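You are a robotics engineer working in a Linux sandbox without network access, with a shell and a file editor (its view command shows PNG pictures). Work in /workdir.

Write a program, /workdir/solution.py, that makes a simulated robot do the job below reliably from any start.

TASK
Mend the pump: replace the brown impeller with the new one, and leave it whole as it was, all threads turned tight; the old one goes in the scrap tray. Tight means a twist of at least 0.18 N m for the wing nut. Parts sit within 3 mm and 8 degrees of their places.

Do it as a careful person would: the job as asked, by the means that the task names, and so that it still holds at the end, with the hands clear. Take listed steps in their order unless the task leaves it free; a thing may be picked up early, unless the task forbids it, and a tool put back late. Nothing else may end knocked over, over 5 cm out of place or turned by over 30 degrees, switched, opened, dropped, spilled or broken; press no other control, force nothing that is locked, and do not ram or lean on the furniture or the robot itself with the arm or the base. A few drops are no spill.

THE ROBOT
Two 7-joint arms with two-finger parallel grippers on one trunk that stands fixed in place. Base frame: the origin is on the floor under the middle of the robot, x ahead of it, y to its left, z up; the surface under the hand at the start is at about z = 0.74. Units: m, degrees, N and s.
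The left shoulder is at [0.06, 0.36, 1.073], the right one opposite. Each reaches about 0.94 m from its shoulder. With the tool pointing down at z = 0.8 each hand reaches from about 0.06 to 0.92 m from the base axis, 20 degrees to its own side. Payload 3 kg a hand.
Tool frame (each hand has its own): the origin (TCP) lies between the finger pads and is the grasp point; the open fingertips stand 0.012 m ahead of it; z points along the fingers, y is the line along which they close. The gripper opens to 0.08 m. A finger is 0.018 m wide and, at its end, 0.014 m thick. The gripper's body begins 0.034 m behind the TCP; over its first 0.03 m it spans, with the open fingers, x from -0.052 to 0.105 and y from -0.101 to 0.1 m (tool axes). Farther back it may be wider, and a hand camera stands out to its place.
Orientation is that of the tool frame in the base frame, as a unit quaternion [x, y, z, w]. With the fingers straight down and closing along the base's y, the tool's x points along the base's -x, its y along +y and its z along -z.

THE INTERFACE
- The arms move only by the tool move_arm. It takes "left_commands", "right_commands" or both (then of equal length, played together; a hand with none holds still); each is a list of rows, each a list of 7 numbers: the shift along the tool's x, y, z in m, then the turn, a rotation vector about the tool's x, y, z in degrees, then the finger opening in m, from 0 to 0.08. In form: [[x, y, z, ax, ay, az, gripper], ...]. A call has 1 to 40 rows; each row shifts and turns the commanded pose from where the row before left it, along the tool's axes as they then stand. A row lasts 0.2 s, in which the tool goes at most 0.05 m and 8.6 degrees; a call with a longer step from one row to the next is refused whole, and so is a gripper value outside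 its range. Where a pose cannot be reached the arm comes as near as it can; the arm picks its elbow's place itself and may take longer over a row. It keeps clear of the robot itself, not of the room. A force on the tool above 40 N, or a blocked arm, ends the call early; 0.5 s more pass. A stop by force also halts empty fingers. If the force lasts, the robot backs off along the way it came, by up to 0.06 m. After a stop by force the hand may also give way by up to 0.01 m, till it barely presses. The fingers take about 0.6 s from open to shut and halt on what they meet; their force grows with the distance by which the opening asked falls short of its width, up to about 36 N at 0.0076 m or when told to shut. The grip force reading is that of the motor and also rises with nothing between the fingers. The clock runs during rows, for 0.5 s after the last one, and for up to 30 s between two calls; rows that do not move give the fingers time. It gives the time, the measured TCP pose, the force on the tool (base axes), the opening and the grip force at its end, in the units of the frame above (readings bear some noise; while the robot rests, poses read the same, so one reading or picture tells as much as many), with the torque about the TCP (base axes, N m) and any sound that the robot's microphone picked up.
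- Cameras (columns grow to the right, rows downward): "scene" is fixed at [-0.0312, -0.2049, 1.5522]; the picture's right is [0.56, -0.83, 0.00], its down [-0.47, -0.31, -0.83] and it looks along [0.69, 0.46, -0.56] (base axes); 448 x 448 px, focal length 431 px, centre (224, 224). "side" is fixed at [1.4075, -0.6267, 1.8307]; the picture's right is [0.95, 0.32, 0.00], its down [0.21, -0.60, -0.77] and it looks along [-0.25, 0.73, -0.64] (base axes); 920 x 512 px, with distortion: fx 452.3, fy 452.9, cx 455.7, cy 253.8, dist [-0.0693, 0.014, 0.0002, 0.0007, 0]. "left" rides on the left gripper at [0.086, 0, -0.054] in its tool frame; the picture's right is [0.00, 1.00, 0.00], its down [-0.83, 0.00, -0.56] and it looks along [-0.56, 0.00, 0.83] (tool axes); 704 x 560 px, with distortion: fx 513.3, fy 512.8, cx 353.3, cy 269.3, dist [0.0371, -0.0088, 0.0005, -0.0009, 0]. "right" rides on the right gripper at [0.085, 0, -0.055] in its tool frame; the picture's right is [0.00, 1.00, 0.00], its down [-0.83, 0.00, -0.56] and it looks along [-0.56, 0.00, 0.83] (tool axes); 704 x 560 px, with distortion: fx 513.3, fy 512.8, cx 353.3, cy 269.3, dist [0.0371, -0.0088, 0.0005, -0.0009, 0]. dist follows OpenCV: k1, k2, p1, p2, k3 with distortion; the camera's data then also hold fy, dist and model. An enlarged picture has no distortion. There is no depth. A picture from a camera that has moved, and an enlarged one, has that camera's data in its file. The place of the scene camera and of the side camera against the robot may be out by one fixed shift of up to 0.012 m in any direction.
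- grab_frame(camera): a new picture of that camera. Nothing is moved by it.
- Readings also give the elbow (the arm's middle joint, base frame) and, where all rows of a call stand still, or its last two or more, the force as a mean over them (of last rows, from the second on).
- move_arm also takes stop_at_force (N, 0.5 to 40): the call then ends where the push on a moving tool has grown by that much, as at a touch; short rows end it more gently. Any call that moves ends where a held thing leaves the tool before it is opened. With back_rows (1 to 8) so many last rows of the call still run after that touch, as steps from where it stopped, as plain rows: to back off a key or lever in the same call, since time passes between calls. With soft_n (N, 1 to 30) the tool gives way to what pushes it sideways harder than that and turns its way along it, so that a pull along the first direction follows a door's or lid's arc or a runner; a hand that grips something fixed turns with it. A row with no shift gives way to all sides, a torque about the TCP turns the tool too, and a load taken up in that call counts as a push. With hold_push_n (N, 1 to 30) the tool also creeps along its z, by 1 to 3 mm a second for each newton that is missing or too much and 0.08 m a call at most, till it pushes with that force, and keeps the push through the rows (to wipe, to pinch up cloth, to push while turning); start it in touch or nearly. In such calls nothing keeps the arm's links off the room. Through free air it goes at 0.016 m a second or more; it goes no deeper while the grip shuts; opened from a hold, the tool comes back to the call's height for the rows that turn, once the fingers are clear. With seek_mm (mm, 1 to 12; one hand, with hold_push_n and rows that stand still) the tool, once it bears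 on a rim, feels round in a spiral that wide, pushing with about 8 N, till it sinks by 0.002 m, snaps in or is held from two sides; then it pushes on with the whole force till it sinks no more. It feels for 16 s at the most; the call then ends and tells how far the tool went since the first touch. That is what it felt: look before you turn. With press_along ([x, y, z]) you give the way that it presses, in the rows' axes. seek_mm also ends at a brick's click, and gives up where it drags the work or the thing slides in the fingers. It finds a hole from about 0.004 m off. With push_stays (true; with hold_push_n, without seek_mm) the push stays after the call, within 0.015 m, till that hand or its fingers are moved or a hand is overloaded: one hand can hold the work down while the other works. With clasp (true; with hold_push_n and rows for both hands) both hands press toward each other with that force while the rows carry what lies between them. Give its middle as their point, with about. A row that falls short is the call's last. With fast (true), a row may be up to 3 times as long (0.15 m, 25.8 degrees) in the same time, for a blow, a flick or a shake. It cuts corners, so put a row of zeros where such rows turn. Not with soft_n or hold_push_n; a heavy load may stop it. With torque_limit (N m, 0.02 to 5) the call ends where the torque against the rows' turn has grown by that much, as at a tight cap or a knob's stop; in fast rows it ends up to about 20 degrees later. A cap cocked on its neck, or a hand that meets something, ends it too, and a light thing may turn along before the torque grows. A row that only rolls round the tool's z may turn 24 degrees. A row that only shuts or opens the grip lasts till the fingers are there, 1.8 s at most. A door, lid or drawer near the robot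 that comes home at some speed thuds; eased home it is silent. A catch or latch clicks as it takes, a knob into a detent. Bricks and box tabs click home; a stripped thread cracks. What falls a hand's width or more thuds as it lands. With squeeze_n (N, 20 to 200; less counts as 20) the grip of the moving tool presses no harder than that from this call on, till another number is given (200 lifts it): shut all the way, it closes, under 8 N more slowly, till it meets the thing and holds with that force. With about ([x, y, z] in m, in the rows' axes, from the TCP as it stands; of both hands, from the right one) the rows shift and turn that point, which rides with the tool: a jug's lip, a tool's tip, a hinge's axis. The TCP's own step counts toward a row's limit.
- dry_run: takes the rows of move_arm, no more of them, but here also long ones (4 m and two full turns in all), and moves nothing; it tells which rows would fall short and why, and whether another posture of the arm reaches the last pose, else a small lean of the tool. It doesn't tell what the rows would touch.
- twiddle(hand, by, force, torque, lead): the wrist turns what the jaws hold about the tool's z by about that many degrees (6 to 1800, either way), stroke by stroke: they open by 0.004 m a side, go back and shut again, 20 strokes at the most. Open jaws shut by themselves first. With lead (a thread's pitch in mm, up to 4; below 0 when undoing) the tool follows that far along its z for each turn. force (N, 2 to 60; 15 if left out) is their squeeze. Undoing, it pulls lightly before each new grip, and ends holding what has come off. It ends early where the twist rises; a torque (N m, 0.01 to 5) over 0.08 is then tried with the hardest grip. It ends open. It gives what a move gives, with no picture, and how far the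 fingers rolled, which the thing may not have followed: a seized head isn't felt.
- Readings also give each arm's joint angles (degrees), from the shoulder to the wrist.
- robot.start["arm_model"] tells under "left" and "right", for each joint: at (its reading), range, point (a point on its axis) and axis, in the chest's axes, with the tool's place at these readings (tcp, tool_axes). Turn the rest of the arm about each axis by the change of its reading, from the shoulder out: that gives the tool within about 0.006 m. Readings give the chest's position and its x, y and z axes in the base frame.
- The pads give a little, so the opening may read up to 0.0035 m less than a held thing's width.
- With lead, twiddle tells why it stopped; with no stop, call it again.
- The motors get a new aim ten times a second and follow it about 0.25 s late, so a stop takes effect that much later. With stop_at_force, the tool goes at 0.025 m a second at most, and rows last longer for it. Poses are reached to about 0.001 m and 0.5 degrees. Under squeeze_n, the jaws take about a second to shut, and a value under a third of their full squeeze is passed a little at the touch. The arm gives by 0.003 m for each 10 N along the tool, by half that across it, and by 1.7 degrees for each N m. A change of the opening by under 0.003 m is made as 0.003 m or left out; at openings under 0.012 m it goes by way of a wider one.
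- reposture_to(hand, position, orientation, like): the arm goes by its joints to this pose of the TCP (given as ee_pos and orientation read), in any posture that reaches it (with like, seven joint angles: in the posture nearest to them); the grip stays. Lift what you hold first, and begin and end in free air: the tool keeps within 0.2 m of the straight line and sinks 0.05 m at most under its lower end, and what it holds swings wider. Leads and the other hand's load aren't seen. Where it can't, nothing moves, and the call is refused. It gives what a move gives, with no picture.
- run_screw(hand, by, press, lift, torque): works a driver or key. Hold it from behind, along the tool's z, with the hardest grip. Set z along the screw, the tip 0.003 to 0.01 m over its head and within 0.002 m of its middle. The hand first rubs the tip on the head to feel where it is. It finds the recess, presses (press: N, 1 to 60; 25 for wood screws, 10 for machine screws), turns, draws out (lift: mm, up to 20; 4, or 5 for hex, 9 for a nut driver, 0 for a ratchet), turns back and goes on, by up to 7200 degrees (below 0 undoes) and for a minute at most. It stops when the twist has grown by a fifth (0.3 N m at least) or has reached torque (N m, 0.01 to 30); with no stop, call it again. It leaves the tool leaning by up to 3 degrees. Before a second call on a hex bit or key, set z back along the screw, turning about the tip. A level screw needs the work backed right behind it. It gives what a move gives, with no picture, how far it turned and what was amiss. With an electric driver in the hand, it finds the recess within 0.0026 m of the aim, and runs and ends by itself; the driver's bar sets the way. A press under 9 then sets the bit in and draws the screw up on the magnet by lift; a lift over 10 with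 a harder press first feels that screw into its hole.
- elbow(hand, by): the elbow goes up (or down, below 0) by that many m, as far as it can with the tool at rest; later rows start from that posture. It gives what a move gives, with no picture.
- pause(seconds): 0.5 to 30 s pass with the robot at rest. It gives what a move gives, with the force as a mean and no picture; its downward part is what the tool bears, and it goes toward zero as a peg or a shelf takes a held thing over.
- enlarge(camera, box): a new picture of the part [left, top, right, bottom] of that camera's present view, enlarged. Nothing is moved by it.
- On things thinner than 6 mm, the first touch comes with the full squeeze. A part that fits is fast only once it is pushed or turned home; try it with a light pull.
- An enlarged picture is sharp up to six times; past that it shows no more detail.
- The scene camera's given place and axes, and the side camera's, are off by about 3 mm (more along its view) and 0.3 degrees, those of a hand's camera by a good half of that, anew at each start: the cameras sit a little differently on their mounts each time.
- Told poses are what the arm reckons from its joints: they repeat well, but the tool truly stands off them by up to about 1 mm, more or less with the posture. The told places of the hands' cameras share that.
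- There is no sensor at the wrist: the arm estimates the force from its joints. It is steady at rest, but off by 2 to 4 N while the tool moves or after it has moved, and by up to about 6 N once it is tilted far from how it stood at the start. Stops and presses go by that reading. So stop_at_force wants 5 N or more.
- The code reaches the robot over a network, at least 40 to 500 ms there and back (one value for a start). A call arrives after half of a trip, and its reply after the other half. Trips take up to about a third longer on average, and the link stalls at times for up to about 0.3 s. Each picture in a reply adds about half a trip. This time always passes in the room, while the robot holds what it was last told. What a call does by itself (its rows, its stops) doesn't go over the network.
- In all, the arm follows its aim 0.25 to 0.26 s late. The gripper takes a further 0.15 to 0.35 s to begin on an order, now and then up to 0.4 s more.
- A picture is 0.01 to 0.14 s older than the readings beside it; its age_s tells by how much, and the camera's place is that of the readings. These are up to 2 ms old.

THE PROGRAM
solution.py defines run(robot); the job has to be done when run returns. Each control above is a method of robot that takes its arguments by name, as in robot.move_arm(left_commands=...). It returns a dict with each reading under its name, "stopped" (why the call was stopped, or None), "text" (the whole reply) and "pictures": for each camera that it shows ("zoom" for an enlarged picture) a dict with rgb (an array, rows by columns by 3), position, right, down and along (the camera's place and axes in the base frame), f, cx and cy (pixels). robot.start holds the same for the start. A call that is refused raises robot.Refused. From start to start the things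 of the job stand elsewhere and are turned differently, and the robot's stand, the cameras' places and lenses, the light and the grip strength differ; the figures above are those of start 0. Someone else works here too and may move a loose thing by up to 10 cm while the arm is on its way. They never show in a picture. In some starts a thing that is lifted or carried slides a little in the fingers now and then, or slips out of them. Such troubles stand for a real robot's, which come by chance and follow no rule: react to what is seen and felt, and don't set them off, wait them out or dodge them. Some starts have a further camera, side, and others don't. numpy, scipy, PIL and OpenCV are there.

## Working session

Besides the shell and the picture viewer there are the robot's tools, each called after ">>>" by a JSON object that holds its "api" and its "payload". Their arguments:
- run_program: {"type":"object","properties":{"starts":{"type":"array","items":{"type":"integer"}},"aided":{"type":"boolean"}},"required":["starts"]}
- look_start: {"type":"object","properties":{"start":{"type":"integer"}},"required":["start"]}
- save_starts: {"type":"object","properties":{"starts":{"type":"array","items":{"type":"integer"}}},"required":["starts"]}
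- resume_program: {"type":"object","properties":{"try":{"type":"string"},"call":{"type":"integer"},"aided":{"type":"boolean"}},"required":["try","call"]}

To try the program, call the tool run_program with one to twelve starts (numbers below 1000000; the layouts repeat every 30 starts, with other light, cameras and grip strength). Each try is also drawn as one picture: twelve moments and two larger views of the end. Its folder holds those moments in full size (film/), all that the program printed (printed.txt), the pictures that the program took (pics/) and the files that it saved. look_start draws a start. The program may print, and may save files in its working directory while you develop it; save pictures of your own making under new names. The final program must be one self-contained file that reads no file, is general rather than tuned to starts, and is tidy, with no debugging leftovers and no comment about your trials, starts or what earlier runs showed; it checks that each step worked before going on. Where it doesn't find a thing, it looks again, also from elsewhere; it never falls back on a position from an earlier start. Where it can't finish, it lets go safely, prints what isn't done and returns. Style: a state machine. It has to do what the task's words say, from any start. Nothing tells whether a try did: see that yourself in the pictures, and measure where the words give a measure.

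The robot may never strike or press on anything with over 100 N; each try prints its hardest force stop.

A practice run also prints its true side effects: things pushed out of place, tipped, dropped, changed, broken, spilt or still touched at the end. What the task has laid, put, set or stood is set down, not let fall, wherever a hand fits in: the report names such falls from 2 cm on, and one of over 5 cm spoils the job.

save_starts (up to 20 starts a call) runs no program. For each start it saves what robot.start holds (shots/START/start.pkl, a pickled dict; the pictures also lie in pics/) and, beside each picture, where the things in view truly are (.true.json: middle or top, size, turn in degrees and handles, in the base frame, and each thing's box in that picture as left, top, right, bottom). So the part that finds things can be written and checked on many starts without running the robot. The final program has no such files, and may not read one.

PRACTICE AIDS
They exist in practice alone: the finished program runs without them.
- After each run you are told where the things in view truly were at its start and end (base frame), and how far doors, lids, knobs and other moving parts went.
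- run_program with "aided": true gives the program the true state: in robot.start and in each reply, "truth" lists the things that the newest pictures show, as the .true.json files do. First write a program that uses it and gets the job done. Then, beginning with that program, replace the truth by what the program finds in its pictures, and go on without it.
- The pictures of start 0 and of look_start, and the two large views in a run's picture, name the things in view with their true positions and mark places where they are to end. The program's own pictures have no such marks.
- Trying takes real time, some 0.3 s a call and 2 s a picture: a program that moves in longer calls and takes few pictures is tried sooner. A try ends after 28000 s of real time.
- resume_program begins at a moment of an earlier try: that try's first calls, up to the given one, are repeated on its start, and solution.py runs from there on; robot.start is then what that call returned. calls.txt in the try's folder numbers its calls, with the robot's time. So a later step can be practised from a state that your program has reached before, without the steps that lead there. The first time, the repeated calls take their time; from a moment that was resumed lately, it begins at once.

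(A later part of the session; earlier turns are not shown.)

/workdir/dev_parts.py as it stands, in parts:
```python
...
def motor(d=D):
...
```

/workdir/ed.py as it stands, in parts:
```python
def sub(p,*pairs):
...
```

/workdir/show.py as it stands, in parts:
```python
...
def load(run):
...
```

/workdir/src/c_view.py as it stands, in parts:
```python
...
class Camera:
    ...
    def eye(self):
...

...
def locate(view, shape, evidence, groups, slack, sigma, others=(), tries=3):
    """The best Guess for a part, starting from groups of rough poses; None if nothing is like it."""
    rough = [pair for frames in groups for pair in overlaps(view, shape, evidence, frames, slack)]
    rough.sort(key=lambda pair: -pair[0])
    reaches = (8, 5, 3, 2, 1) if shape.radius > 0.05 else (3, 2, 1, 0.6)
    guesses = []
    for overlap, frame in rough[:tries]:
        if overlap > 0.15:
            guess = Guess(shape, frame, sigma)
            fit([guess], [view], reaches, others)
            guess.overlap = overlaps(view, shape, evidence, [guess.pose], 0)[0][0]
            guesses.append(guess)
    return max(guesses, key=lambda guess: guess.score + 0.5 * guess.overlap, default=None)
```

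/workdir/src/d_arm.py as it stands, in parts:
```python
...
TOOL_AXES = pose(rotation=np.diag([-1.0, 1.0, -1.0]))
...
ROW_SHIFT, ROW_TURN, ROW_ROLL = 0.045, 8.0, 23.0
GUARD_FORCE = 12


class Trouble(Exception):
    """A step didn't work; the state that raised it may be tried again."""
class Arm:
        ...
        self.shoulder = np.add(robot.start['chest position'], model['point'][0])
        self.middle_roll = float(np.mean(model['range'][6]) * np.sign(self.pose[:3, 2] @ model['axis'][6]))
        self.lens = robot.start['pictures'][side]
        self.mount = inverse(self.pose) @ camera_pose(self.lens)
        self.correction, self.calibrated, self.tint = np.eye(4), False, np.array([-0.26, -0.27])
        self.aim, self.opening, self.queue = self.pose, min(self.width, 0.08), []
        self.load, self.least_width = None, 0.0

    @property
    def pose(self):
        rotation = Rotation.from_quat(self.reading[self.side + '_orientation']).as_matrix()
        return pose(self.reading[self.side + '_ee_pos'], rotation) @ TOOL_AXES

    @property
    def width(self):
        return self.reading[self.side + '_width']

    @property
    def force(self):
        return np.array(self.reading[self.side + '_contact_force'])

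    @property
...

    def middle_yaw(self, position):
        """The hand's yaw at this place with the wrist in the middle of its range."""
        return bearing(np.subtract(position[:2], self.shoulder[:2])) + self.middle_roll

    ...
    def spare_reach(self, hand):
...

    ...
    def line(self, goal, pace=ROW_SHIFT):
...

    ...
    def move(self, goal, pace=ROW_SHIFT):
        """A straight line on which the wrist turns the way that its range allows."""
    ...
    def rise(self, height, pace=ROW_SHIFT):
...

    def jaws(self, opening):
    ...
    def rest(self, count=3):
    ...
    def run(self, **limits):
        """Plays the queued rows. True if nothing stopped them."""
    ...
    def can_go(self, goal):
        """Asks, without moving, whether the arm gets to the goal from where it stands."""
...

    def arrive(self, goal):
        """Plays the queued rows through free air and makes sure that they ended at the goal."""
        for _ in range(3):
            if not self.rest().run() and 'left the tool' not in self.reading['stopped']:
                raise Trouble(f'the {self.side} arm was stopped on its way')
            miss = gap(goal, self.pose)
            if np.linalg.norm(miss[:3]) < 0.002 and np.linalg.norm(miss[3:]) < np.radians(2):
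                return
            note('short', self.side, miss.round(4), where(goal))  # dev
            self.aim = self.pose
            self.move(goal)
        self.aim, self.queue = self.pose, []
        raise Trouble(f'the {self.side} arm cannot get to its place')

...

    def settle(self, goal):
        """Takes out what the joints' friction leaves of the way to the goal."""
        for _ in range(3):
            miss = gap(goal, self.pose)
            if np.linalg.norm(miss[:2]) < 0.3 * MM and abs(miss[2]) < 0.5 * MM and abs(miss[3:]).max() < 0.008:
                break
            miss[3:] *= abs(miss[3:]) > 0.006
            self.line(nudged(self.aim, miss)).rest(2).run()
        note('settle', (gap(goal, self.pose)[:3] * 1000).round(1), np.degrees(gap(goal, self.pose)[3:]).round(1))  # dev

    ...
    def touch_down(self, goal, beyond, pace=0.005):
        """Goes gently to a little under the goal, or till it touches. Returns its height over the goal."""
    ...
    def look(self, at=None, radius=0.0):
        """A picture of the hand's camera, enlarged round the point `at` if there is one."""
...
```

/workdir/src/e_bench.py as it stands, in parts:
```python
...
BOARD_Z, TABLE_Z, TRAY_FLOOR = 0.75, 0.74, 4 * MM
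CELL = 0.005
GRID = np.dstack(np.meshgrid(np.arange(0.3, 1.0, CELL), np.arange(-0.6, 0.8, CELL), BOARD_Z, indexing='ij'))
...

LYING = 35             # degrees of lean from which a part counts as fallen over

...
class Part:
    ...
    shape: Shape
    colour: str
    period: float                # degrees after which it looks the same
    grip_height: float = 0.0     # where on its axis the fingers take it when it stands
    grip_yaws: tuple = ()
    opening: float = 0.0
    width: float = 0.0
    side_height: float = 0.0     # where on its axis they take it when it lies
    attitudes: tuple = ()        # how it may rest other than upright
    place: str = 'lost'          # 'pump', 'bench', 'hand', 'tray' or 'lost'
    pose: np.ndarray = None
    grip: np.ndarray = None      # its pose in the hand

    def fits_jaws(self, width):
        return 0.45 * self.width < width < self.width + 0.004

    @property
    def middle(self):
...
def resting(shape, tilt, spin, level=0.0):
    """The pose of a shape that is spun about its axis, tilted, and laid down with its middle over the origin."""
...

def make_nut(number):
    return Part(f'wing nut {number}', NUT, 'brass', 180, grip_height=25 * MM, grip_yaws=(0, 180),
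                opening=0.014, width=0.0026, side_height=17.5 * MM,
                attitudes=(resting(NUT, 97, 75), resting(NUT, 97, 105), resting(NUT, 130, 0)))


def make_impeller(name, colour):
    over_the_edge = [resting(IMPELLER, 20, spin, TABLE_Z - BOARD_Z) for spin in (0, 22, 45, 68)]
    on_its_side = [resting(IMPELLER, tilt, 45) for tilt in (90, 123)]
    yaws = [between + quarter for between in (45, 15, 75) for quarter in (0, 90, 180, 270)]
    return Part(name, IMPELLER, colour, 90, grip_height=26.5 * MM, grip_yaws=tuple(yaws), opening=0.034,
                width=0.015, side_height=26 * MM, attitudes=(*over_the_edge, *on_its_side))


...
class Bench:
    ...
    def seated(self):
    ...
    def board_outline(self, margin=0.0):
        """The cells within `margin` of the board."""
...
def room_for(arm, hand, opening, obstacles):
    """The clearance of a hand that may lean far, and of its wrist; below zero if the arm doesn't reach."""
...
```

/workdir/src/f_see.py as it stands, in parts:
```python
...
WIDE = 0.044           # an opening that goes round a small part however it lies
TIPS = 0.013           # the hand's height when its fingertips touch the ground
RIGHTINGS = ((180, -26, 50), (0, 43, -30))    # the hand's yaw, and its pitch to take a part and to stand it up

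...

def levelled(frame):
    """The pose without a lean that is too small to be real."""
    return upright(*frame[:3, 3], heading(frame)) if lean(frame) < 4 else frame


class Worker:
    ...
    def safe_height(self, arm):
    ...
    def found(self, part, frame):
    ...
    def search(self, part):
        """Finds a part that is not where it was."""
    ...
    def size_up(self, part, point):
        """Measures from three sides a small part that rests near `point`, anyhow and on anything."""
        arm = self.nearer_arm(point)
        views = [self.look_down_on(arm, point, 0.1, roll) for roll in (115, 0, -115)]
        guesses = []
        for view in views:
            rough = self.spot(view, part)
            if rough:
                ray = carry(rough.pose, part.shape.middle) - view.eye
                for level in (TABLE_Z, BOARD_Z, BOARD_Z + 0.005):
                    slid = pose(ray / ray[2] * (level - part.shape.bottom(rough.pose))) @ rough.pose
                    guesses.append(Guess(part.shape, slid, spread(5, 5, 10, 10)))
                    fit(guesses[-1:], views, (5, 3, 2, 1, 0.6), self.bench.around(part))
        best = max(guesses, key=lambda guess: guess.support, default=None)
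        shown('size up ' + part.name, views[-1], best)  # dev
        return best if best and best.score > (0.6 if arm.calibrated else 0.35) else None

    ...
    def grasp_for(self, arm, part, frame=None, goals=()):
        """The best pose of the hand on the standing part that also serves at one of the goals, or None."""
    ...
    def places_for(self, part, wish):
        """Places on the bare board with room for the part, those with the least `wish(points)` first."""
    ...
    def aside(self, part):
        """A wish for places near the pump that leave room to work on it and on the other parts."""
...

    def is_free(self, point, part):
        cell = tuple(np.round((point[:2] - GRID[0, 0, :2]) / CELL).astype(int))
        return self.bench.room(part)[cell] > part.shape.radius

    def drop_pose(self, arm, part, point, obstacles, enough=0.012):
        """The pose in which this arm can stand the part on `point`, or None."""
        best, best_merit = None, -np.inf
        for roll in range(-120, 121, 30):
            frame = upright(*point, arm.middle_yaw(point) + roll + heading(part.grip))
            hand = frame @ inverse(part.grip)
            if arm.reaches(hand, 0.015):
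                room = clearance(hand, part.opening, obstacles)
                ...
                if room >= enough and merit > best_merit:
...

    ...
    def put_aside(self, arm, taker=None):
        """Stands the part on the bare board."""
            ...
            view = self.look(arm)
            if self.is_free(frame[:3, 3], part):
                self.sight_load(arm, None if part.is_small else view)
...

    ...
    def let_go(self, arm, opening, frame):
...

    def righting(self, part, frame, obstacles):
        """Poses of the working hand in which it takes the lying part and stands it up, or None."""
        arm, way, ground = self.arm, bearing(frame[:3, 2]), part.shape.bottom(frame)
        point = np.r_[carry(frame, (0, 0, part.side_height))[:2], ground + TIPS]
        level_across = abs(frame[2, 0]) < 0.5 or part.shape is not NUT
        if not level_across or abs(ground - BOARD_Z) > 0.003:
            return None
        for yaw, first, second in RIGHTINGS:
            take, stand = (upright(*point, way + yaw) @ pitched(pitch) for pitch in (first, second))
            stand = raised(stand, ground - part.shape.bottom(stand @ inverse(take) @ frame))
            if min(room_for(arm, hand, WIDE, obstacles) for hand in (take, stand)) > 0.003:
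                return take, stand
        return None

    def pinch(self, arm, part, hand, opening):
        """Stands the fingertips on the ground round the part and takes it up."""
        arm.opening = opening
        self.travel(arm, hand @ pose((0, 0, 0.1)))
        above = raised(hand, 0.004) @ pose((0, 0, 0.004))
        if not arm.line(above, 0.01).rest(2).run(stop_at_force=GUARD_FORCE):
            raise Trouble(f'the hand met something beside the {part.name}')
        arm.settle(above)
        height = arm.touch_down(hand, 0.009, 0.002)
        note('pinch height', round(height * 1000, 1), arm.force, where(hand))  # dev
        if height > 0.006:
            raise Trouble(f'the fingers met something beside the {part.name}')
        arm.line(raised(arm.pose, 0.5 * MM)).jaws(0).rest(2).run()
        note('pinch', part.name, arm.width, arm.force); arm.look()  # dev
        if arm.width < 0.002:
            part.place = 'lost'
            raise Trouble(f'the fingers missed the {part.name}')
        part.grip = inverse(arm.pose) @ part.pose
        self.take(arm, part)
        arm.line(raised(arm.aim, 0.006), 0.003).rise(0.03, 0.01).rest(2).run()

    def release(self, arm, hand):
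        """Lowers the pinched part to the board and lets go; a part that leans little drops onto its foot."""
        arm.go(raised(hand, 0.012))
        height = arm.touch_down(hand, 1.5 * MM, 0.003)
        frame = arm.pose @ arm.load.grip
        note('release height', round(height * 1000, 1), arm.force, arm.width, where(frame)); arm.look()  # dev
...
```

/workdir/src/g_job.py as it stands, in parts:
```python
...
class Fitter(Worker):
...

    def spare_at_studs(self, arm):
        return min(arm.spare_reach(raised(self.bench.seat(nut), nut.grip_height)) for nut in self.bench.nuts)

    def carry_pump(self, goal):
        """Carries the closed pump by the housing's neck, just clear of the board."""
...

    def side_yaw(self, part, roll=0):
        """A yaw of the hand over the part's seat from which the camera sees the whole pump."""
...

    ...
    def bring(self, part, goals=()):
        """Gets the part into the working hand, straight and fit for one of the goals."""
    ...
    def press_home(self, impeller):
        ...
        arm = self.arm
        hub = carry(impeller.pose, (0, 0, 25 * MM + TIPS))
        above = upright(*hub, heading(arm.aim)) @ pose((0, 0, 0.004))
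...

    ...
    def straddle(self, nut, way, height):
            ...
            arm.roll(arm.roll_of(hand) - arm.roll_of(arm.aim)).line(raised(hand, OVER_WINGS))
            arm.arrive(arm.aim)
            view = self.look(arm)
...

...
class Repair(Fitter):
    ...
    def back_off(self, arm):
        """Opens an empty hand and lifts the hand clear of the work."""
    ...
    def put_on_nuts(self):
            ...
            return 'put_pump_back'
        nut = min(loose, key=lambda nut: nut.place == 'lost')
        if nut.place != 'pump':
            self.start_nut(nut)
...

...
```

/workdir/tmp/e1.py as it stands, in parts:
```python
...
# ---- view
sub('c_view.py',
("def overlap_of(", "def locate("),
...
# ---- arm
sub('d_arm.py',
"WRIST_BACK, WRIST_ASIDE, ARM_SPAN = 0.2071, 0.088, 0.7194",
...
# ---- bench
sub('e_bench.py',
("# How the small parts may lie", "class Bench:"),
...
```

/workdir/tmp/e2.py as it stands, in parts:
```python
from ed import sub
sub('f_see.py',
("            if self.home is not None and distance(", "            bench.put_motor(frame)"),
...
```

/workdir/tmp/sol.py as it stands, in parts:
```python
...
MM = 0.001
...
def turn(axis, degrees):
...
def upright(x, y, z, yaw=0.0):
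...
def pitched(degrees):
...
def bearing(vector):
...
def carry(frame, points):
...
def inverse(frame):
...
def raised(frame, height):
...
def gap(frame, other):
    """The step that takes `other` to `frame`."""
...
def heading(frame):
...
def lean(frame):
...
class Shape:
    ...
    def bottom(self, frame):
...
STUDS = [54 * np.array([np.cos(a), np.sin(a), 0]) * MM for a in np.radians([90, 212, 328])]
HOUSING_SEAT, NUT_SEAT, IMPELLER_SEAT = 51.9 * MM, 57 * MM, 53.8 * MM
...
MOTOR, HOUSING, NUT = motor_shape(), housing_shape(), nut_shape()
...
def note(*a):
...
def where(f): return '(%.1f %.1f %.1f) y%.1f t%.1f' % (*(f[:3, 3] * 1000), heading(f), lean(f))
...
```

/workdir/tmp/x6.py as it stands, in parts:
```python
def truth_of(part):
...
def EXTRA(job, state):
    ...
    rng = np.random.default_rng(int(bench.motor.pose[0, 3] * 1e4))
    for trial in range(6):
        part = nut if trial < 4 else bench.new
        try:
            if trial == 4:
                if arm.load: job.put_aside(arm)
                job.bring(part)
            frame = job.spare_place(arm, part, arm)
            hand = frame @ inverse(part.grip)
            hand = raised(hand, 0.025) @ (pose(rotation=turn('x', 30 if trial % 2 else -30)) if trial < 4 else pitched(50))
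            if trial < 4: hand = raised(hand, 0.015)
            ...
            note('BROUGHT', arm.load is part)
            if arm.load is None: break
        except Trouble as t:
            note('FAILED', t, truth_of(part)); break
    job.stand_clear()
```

```bash
cd /workdir && python3 - <<'EOF'
from ed import sub
sub('d_arm.py',
"GUARD_FORCE = 12\n", "GUARD_FORCE = 12\nPLAIN_POSTURE = [0, 0, 0, 120, 0, 60, 0]\n",
"    def middle_yaw(self", '''    @property
    def twist(self):
        """How far the upper arm is turned about itself, in degrees."""
        return abs(self.reading[self.side + '_joint angles'][2])

    def middle_yaw(self''',
("    def arrive(self", "    def settle("), '''    def route(self, goal, height):
        """Queues the way to the goal; a long way leads over the level `height`."""
        if height and np.linalg.norm((goal - self.aim)[:2, 3]) > 0.012:
            if self.aim[2, 3] < height:
                self.line(raised(self.aim, height - self.aim[2, 3])).rest(1)
            self.move(raised(goal, max(0.0, height - goal[2, 3]))).rest(1)
        return self.move(goal)

    def go(self, goal, height=None):
        """Goes through free air to the goal and makes sure that it got there."""
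        for _ in range(3):
            if not self.route(goal, height).rest().run() and 'left the tool' not in self.reading['stopped']:
                raise Trouble(f'the {self.side} arm was stopped on its way')
            miss = gap(goal, self.pose)
            if np.linalg.norm(miss[:3]) < 0.002 and np.linalg.norm(miss[3:]) < np.radians(2):
                return
            note('short', self.side, miss.round(4), where(goal), self.reading[self.side + '_joint angles'], [l for l in self.reading['text'].split('\\n') if 'short' in l])  # dev
            self.aim = self.pose
        raise Trouble(f'the {self.side} arm cannot get to its place')

    def lift_elbow(self):
        before = self.reading[self.side + '_joint angles'], self.pose  # dev
        with suppress(self.robot.Refused):
            self.reading = self.robot.elbow(hand=self.side, by=0.3)
        note('elbow', self.side, before[0], self.reading[self.side + '_joint angles'], (gap(self.pose, before[1])[:3] * 1000).round(1))  # dev

    def unwind(self):
        """Takes a plain posture at the place where the shoulder can turn with the hand at rest."""
        place = upright(*self.shoulder + (0.52, 0, 0))
        self.go(place, self.aim[2, 3])
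        self.lift_elbow()
        orientation = Rotation.from_matrix((place @ TOOL_AXES)[:3, :3]).as_quat()
        with suppress(self.robot.Refused):
            self.reading = self.robot.reposture_to(hand=self.side, position=place[:3, 3].tolist(),
                                                   orientation=orientation.tolist(), like=PLAIN_POSTURE)
        note('unwind', self.side, self.reading[self.side + '_joint angles'], where(self.pose))  # dev

    def travel(self, goal, height):
        """Goes to the goal by way of the level `height`. An elbow that has wandered is brought back first."""
        if self.twist > 35 and np.linalg.norm((goal - self.aim)[:2, 3]) > 0.012:
            if self.aim[2, 3] < height:
                self.go(raised(self.aim, height - self.aim[2, 3]))
            self.lift_elbow()
            if self.twist > 80:
                self.unwind()
        self.go(goal, height)

''')
sub('g_job.py', "arm.arrive(arm.aim)", "arm.go(arm.aim)")
sub('c_view.py', "key=lambda guess: guess.score + 0.5 * guess.overlap, default=None)",
 "key=lambda guess: (guess.support > 20, guess.score + 0.5 * guess.overlap), default=None)")
sub('e_bench.py',
"LYING = 35 ", "LYING = 55 ",
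"side_height=17.5 * MM,\n                attitudes=(resting(NUT, 97, 75), resting(NUT, 97, 105), resting(NUT, 130, 0)))",
"side_height=16.5 * MM, side_width=0.0275,\n                attitudes=tuple(resting(NUT, *angles) for angles in ((97, 75), (97, 105), (130, 75), (49, 0), (74, 0))))",
"    attitudes: tuple = () ", "    side_width: float = 0.0\n    attitudes: tuple = () ",
"side_height=26 * MM, ", "side_height=22 * MM, side_width=0.015,\n                ")
sub('f_see.py',
"TIPS = 0.013           # the hand's height when its fingertips touch the ground\n", "TIPS, PAD = 0.0124, 0.009    # how far the fingertips stand ahead of the hand, and half their width\n",
"def levelled(frame):", '''def on_tiptoe(point, yaw, pitch):
    """The pose of a leaning hand whose fingertips stand to both sides of `point`."""
    return upright(*point, yaw) @ pitched(pitch) @ pose((-np.sign(pitch) * PAD, 0, TIPS))


def levelled(frame):''',
"for level in (TABLE_Z, BOARD_Z, BOARD_Z + 0.005):", "for level in (TABLE_Z, BOARD_Z, BOARD_Z + 0.005, part.shape.bottom(rough.pose)):",
"best.score > (0.6 if arm.calibrated else 0.35)", "best.score > (0.5 if arm.calibrated else 0.35)",
("    def righting(self", None), '''    def righting(self, part, frame, obstacles):
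        """Poses of the working hand in which it takes the lying part and stands it up, or None."""
        arm, way, ground = self.arm, bearing(frame[:3, 2]), part.shape.bottom(frame)
        on_edge = part.shape is NUT and abs(frame[2, 0]) > 0.5
        if lean(frame) < LYING or on_edge or abs(ground - BOARD_Z) > 0.003:
            return None
        point = np.r_[carry(frame, (0, 0, part.side_height))[:2], BOARD_Z]
        for yaw, first, second in RIGHTINGS:
            take, stand = (on_tiptoe(point, way + yaw, pitch) for pitch in (first, second))
            stand = raised(stand, ground - part.shape.bottom(stand @ inverse(take) @ frame))
            if min(room_for(arm, hand, WIDE, obstacles) for hand in (take, stand)) > 0.003:
                return take, stand
        return None

    def pinch(self, arm, part, hand, opening, width):
        """Stands the fingertips on the ground round the part and takes it up, if it is as wide as expected."""
        arm.opening = opening
        self.travel(arm, hand @ pose((0, 0, 0.1)))
        above = raised(hand, 0.004) @ pose((0, 0, 0.004))
        if not arm.line(above, 0.01).rest(2).run(stop_at_force=GUARD_FORCE):
            raise Trouble(f'the hand met something beside the {part.name}')
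        arm.settle(above)
        arm.line(raised(arm.aim, 0) @ pose((0, 0, -0.002)))
        height = arm.touch_down(hand, 0.009, 0.002)
        note('pinch height', round(height * 1000, 1), arm.force, where(hand))  # dev
        if height > 0.006:
            raise Trouble(f'the fingers met something beside the {part.name}')
        arm.rise(-0.5 * MM).rest(1).jaws(0).rest(2).run()
        note('pinch', part.name, arm.width, 'of', width, arm.force); arm.look()  # dev
        if arm.width < max(width - 0.006, 0.002):
            arm.jaws(opening).rest(2).rise(0.05, 0.01).run()
            return False
        part.grip = inverse(arm.pose) @ part.pose
        self.take(arm, part)
        arm.line(raised(arm.aim, 0.006), 0.003).rise(0.03, 0.01).rest(2).run()
        return True

    def release(self, arm, hand):
        """Lowers the pinched part to the board and lets go; a part that leans little drops onto its foot."""
        arm.go(raised(hand, 0.012))
        height = arm.touch_down(hand, 0.5 * MM, 0.002)
        frame = arm.pose @ arm.load.grip
        note('release height', round(height * 1000, 1), arm.force, arm.width, where(frame)); arm.look()  # dev
        self.let_go(arm, WIDE, frame if lean(frame) > LYING else upright(*frame[:2, 3], BOARD_Z, heading(frame)))

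    def rough_grasps(self, part):
        """The arms, poses and widths with which a small part can be pinched where it rests, the best first."""
        points = carry(part.pose, part.shape.points[::2])
        ground = points[:, 2].min()
        obstacles = self.bench.obstacles(part)
        obstacles = obstacles[np.linalg.norm(obstacles - part.middle, axis=1) < 0.33]
        options = []
        for lift, yaw, pitch, ahead in product((0, 5.5 * MM), range(0, 360, 15), (0, 15, 30, 45, -15, -26),
                                               np.arange(-9, 10, 3) * MM):
            foot = carry(upright(*part.middle[:2], ground + lift, yaw), (ahead, 0, 0))
            hand = on_tiptoe(foot, yaw, pitch)
            x, y, z = carry(inverse(hand), points).T
            between = (abs(x) < PAD - 1.5 * MM) & (z > 1.5 * MM - TIPS)
            if between.mean() < 0.3:
                continue
            ends = np.flatnonzero(between)[[y[between].argmin(), y[between].argmax()]]
            width, skew = np.ptp(y[ends]), np.hypot(np.ptp(x[ends]), np.ptp(z[ends]))
            wedge = np.ptp(y) - width
            hand = hand @ pose((0, (y.min() + y.max()) / 2, 0))
            in_the_way = obstacles[obstacles[:, 2] > ground + lift + 1.5 * MM]
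            for arm in self.arms:
                room = room_for(arm, hand, np.ptp(y) + 0.007, in_the_way)
                if room > 0.002:
                    merit = min(room, 0.006) - 1.5 * wedge - 0.003 * skew / width - 0.00005 * abs(pitch)
                    options.append((merit - 0.002 * (arm is not self.arm), arm, hand, np.ptp(y) + 0.007))
        return [option[1:] for option in sorted(options, key=lambda option: -option[0])]

    def open_place(self, arm, part, grasp):
        """The pose in which `arm` lays the pinched part where the working hand has room for it, or None."""
        obstacles = self.bench.obstacles(part)
        pivot = pose(-np.r_[part.middle[:2], part.shape.bottom(part.pose)])
        lying = resting(part.shape, 97, 90) if lean(part.pose) > LYING else np.eye(4)

        def handy(frame):
            return self.righting(part, frame, obstacles) or self.grasp_for(self.arm, part, frame) is not None

        for point in self.places_for(part, self.aside(part))[:300:3]:
            if min(arm.spare_reach(pose(point)), self.arm.spare_reach(pose(point))) > 0.03:
                for way in bearing(point - self.arm.shoulder) + np.array([90, -90, 60, -60, 120, -120]):
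                    hand = upright(*point, way - bearing(part.pose[:3, 2])) @ pivot @ grasp
                    if room_for(arm, hand, WIDE, obstacles) > 0.005 and all(
                            handy(upright(*point, way + off) @ lying) for off in (0, -20, 20)):
                        return hand
        return None

    def tidy_up(self, part):
        """Stands a fallen small part up, or else moves it to where that and a grasp are possible."""
        guess = self.size_up(part, part.middle)
        if guess is None:
            return self.search(part)
        self.found(part, guess.pose)
        if self.grasp_for(self.arm, part) is not None:
            return
        poses = self.righting(part, part.pose, self.bench.obstacles(part))
        if poses and all(self.arm.can_go(hand) for hand in poses):
            if self.pinch(self.arm, part, poses[0], WIDE, part.side_width):
                self.release(self.arm, poses[1])
            return
        for arm, grasp, opening in self.rough_grasps(part)[3 * self.setbacks::5][:12]:
            place = self.open_place(arm, part, grasp)
            if place is not None:
                self.travel(arm, upright(*grasp[:2, 3], self.safe_height(arm), heading(grasp)))
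                if arm.can_go(grasp):
                    if self.pinch(arm, part, grasp, opening, 0):
                        self.travel(arm, raised(place, 0.03))
                        self.release(arm, place)
                    return
        raise Trouble(f'neither hand can get at the {part.name}')
''')
sub('f_see.py', "        arm.line(raised(arm.aim, 0) @ pose((0, 0, -0.002)))\n", "")
sub('g_job.py', "25 * MM + TIPS", "25 * MM + TIPS")
EOF
grep -n "TIPS" src/g_job.py; python3 tmp/t10.py | grep -v spot | cut -c1-200
```

```text
222:        hub = carry(impeller.pose, (0, 0, 25 * MM + TIPS))
start 0
    0 #0 size up wing nut 2 (630.8 235.1 756.8) y-25.0 t96.5 s0.65 o0.00 n326 v0
19 0.9s righting False
   left (633.6 227.4 767.6) y-165.0 t0.0 0.036 room 0.0006 (468.2 -15.8 767.9) y-138.9 t0.0 0.8s
   left (623.5 228.1 764.8) y-120.0 t26.0 0.036 room 0.0027 (458.8 -19.6 765.1) y-93.9 t26.0 0.5s
   left (625.0 230.7 764.8) y-120.0 t26.0 0.036 room 0.0042 (459.0 -16.6 765.1) y-93.9 t26.0 0.5s
start 4
    0 #0 size up wing nut 2 (508.8 410.8 756.6) y8.3 t97.3 s0.67 o0.00 n344 v0
12 0.6s righting False
   left (508.2 405.8 761.9) y-60.0 t0.0 0.036 room 0.0030 (491.0 494.0 762.4) y87.9 t0.0 0.1s
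   left (511.8 405.7 764.8) y105.0 t30.0 0.036 room 0.0031 (538.0 506.0 765.2) y-107.7 t30.0 0.2s
   left (508.2 405.8 767.4) y-60.0 t0.0 0.036 room 0.0030 (491.0 494.0 767.9) y87.9 t0.0 0.1s
start 13
    0 #0 size up wing nut 2 (750.8 154.2 761.6) y-140.0 t97.9 s0.66 o0.00 n331 v0
10 0.9s righting False
   left (743.9 166.5 769.6) y-90.0 t26.0 0.036 room 0.0001 (660.0 306.0 765.1) y57.3 t26.0 0.4s
   left (743.9 163.5 769.6) y-90.0 t26.0 0.036 room 0.0001 (661.6 308.5 765.1) y57.3 t26.0 0.7s
start 15
    0 #0 size up wing nut 2 (694.5 -170.1 756.4) y122.1 t93.6 s0.61 o0.00 n307 v0
0 1.2s righting False
start 2
    0 #0 size up wing nut 2 (736.1 214.4 766.2) y-123.2 t130.1 s0.74 o0.00 n308 v0
54 1.4s righting False
   left (728.7 220.0 770.3) y-75.0 t26.0 0.036 room 0.0006 (619.4 282.1 770.6) y-155.6 t26.0 0.0s
   left (729.6 219.9 770.3) y-60.0 t26.0 0.036 room 0.0006 (619.5 281.2 770.6) y-140.6 t26.0 0.0s
   left (731.1 217.3 770.3) y-60.0 t26.0 0.036 room 0.0008 (617.2 279.3 770.6) y-140.6 t26.0 0.1s
start 7
    0 #0 size up wing nut 2 (708.1 -102.8 750.0) y4.9 t0.4 s0.77 o0.00 n364 v0
9 0.8s righting False
   right (699.4 -105.2 762.4) y15.0 t0.0 0.021 room 0.0020 (607.2 -8.5 762.4) y71.8 t0.0 0.0s
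   right (702.9 -105.8 762.4) y30.0 t0.0 0.022 room 0.0020 (609.7 -6.0 762.4) y86.8 t0.0 0.0s
```

```bash
cd /workdir && python3 - <<'EOF'
from ed import sub
sub('g_job.py',
("    def spare_at_studs(self", "    def carry_pump("), '''    def spare_at_studs(self, arm, frame=None):
        frame = self.bench.motor.pose if frame is None else frame
        return min(arm.spare_reach(frame @ pose(stud + (0, 0, NUT_SEAT + 0.025))) for stud in STUDS)

''',
"    def side_yaw(self", '''    def carry_away_from(self, part):
        """Moves the closed pump off a small part that lies too near it, if there is room."""
        bench = self.bench
        obstacles = bench.obstacles(bench.motor, part, *bench.seated())
        for veer in (0, 35, -35, 70, -70):
            step = turn('z', bearing(bench.motor.middle - part.middle) + veer) @ (0.05, 0, 0)
            goal = pose(step) @ bench.motor.pose
            in_the_way = (abs(carry(inverse(goal), obstacles)[:, :2]) < (0.085, 0.07)).all(1).any()
            on_board = bench.board_outline(-0.06)[cell_of(goal[:3, 3])]
            if on_board and not in_the_way and self.spare_at_studs(self.arm, goal) > 0.015:
                return self.carry_pump(goal)

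    def side_yaw(self''',
"        nut = min(loose, key=lambda nut: nut.place == 'lost')\n",
'''        awkward = [nut for nut in loose if nut.place == 'bench' and self.grasp_for(self.arm, nut) is None]
        nut = min(loose, key=lambda nut: (nut.place == 'lost', nut in awkward))
        if nut in awkward and self.tight and self.setbacks % 2:
            self.carry_away_from(nut)
''')
sub('e_bench.py', "def make_nut(", '''def cell_of(point):
    cell = np.round((point[:2] - GRID[0, 0, :2]) / CELL).astype(int)
    return tuple(np.clip(cell, 0, np.subtract(GRID.shape[:2], 1)))


def make_nut(''')
sub('f_see.py', ("    def is_free(self", "    def drop_pose("), "",
"if self.is_free(frame[:3, 3], part):", "if self.bench.room(part)[cell_of(frame[:3, 3])] > part.shape.radius:")
s=open('tmp/x6.py').read()
s=s.replace("for trial in range(6):\n        part = nut if trial < 4 else bench.new","for trial in (4, 5, 0, 2, 1, 3):\n        part = nut if trial < 4 else bench.new")
s=s.replace("""            if trial == 4:
                if arm.load: job.put_aside(arm)
                job.bring(part)
""","""            if arm.load is not part:
                if arm.load: job.put_aside(arm)
                job.bring(part)
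""")
s=s.replace("            if arm.load is None: break\n","").replace("note('FAILED', t, truth_of(part)); break","note('FAILED', t, truth_of(part)); job.back_off(arm)\n            if trial < 4: break")
s=s.replace("hand = raised(hand, 0.025) @ (pose(rotation=turn('x', 30 if trial % 2 else -30)) if trial < 4 else pitched(50))","hand = raised(hand, 0.025) @ pose(rotation=turn('x', 30 if trial % 2 else -30)) if trial < 4 else raised(hand, 0.04 + 0.04 * (trial - 4)) @ pitched(60 if trial == 4 else 35)")
open('tmp/x6.py','w').write(s)
EOF
python3 build.py --extra tmp/x6.py
```

```text
2320 lines
```

>>> {"api": "run_program", "payload": {"starts": [0,4,7,13,15,2], "aided": true}}

```text
start 0: the program ran to its end; ended at 718 s after 397 calls; force stops 0; side effects: pump impeller on the floor; picture: runs/026_start0/film.png
truly, at the start (base frame, m): drain pump motor middle [0.566, 0.159, 0.784], turned -121.0 degrees; impeller middle [0.572, 0.008, 0.762], turned 160.0 degrees; pump housing middle [0.566, 0.159, 0.832], turned -121.0 degrees; wing nut middle [0.609, 0.133, 0.817], turned -121.0 degrees; wing nut middle [0.562, 0.215, 0.817], turned -121.0 degrees; wing nut middle [0.515, 0.137, 0.817], turned -121.0 degrees; scrap tray top [0.612, -0.132, 0.754], turned -91.0 degrees; scrap tray middle [0.612, -0.132, 0.761], turned -91.0 degrees; green parts board middle [0.575, 0.159, 0.745], turned -91.0 degrees; drain pump leaflet middle [0.878, 0.205, 0.873], turned -90.0 degrees
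truly, at the end (base frame, m): drain pump motor middle [0.566, 0.159, 0.784], turned -121.0 degrees; impeller middle [0.602, 0.629, 0.012], turned -10.0 degrees; pump housing middle [0.566, 0.159, 0.832], turned -121.0 degrees; wing nut middle [0.609, 0.133, 0.817], turned -121.0 degrees; wing nut middle [0.554, 0.198, 0.817], turned -180.0 degrees; wing nut middle [0.515, 0.137, 0.817], turned -121.0 degrees; scrap tray top [0.612, -0.132, 0.754], turned -91.0 degrees

start 4: the program ran to its end; ended at 1159 s after 617 calls; force stops 1, the hardest at 40 N; side effects: none; picture: runs/026_start4/film.png
truly, at the start (base frame, m): drain pump motor middle [0.528, 0.314, 0.784], turned -69.0 degrees; impeller middle [0.429, 0.065, 0.757], turned 49.0 degrees; pump housing middle [0.528, 0.314, 0.832], turned -69.0 degrees; wing nut middle [0.575, 0.332, 0.817], turned -69.0 degrees; wing nut middle [0.481, 0.346, 0.817], turned -69.0 degrees; wing nut middle [0.514, 0.26, 0.817], turned -69.0 degrees; scrap tray top [0.563, -0.032, 0.754], turned 1.0 degrees; scrap tray middle [0.563, -0.032, 0.761], turned 1.0 degrees; green parts board middle [0.588, 0.221, 0.745], turned -88.0 degrees
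truly, at the end (base frame, m): drain pump motor middle [0.528, 0.314, 0.784], turned -69.0 degrees; impeller middle [0.549, 0.475, 0.762], turned 131.0 degrees; pump housing middle [0.527, 0.314, 0.832], turned -69.0 degrees; wing nut middle [0.574, 0.332, 0.817], turned -69.0 degrees; wing nut middle [0.631, 0.492, 0.756], turned 3.0 degrees; wing nut middle [0.514, 0.26, 0.817], turned -69.0 degrees; scrap tray top [0.563, -0.032, 0.754], turned 1.0 degrees

start 7: the program ran to its end; ended at 931 s after 525 calls; force stops 2, the hardest at 51 N; side effects: none; picture: runs/026_start7/film.png
truly, at the start (base frame, m): drain pump motor middle [0.622, 0.191, 0.784], turned -93.0 degrees; impeller middle [0.715, -0.088, 0.762], turned 162.0 degrees; pump housing middle [0.621, 0.191, 0.832], turned -93.0 degrees; wing nut middle [0.672, 0.188, 0.817], turned -93.0 degrees; wing nut middle [0.592, 0.238, 0.817], turned -93.0 degrees; wing nut middle [0.586, 0.147, 0.817], turned -93.0 degrees; scrap tray top [0.736, -0.2, 0.754], turned -88.0 degrees; scrap tray middle [0.736, -0.2, 0.761], turned -88.0 degrees; green parts board middle [0.687, 0.089, 0.745], turned -88.0 degrees
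truly, at the end (base frame, m): drain pump motor middle [0.62, 0.191, 0.784], turned -92.0 degrees; impeller middle [0.68, 0.01, 0.762], turned 121.0 degrees; pump housing middle [0.62, 0.191, 0.832], turned -92.0 degrees; wing nut middle [0.67, 0.189, 0.817], turned -92.0 degrees; wing nut middle [0.61, 0.0, 0.76], turned -49.0 degrees; wing nut middle [0.586, 0.146, 0.817], turned -92.0 degrees; scrap tray top [0.736, -0.2, 0.754], turned -88.0 degrees

start 13: the program ran to its end; ended at 889 s after 483 calls; force stops 0; side effects: none; picture: runs/026_start13/film.png
truly, at the start (base frame, m): drain pump motor middle [0.793, 0.078, 0.784], turned -68.0 degrees; impeller middle [0.752, 0.318, 0.762], turned -20.0 degrees; pump housing middle [0.793, 0.077, 0.832], turned -68.0 degrees; wing nut middle [0.84, 0.096, 0.817], turned -68.0 degrees; wing nut middle [0.746, 0.108, 0.817], turned -68.0 degrees; wing nut middle [0.78, 0.023, 0.817], turned -68.0 degrees; scrap tray top [0.779, -0.091, 0.754], turned -91.0 degrees; green parts board middle [0.743, 0.2, 0.745], turned -91.0 degrees; scrap tray middle [0.779, -0.091, 0.761], turned -91.0 degrees
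truly, at the end (base frame, m): drain pump motor middle [0.755, 0.094, 0.784], turned -67.0 degrees; impeller middle [0.606, 0.414, 0.762], turned 116.0 degrees; pump housing middle [0.754, 0.094, 0.832], turned -67.0 degrees; wing nut middle [0.801, 0.113, 0.817], turned -67.0 degrees; wing nut middle [0.716, 0.12, 0.817], turned 53.0 degrees; wing nut middle [0.742, 0.039, 0.817], turned -67.0 degrees; brown impeller middle [0.751, 0.092, 0.816], turned -67.0 degrees; scrap tray top [0.779, -0.091, 0.754], turned -91.0 degrees

start 15: the program ran to its end; ended at 1883 s after 805 calls; force stops 2, the hardest at 41 N; side effects: pump impeller on the floor; picture: runs/026_start15/film.png
truly, at the start (base frame, m): drain pump motor middle [0.751, -0.089, 0.784], turned -94.0 degrees; impeller middle [0.533, -0.093, 0.759], turned 0.0 degrees; pump housing middle [0.75, -0.089, 0.832], turned -94.0 degrees; wing nut middle [0.8, -0.093, 0.817], turned -94.0 degrees; wing nut middle [0.721, -0.041, 0.817], turned -94.0 degrees; wing nut middle [0.715, -0.133, 0.817], turned -94.0 degrees; scrap tray top [0.735, -0.254, 0.754], turned -90.0 degrees; green parts board middle [0.697, 0.037, 0.745], turned -90.0 degrees; scrap tray middle [0.735, -0.254, 0.761], turned -90.0 degrees; drain pump leaflet middle [0.972, 0.022, 0.873], turned -89.0 degrees
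truly, at the end (base frame, m): drain pump motor middle [0.743, -0.091, 0.784], turned -94.0 degrees; impeller middle [0.157, -0.524, 0.014], turned 126.0 degrees; pump housing middle [0.742, -0.091, 0.832], turned -94.0 degrees; wing nut middle [0.793, -0.094, 0.817], turned -94.0 degrees; wing nut middle [0.791, -0.005, 0.756], turned -83.0 degrees; wing nut middle [0.707, -0.134, 0.817], turned -94.0 degrees; scrap tray top [0.735, -0.254, 0.754], turned -90.0 degrees

start 2: the program ran to its end; ended at 558 s after 282 calls; force stops 0; side effects: none; picture: runs/026_start2/film.png
truly, at the start (base frame, m): drain pump motor middle [0.803, 0.129, 0.784], turned -87.0 degrees; impeller middle [0.633, 0.01, 0.762], turned 178.0 degrees; pump housing middle [0.802, 0.129, 0.832], turned -87.0 degrees; wing nut middle [0.853, 0.132, 0.817], turned -87.0 degrees; wing nut middle [0.768, 0.173, 0.817], turned -87.0 degrees; wing nut middle [0.772, 0.082, 0.817], turned -87.0 degrees; scrap tray top [0.779, -0.144, 0.754], turned -90.0 degrees; scrap tray middle [0.779, -0.144, 0.761], turned -90.0 degrees; green parts board middle [0.739, 0.146, 0.745], turned -90.0 degrees
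truly, at the end (base frame, m): drain pump motor middle [0.76, 0.144, 0.784], turned -87.0 degrees; impeller middle [0.682, 0.385, 0.764], turned -77.0 degrees; pump housing middle [0.759, 0.144, 0.832], turned -87.0 degrees; wing nut middle [0.81, 0.146, 0.817], turned -87.0 degrees; wing nut middle [0.724, 0.175, 0.817], turned -146.0 degrees; wing nut middle [0.729, 0.097, 0.817], turned -87.0 degrees; brown impeller middle [0.756, 0.144, 0.816], turned -87.0 degrees; scrap tray top [0.779, -0.144, 0.754], turned -90.0 degrees
```

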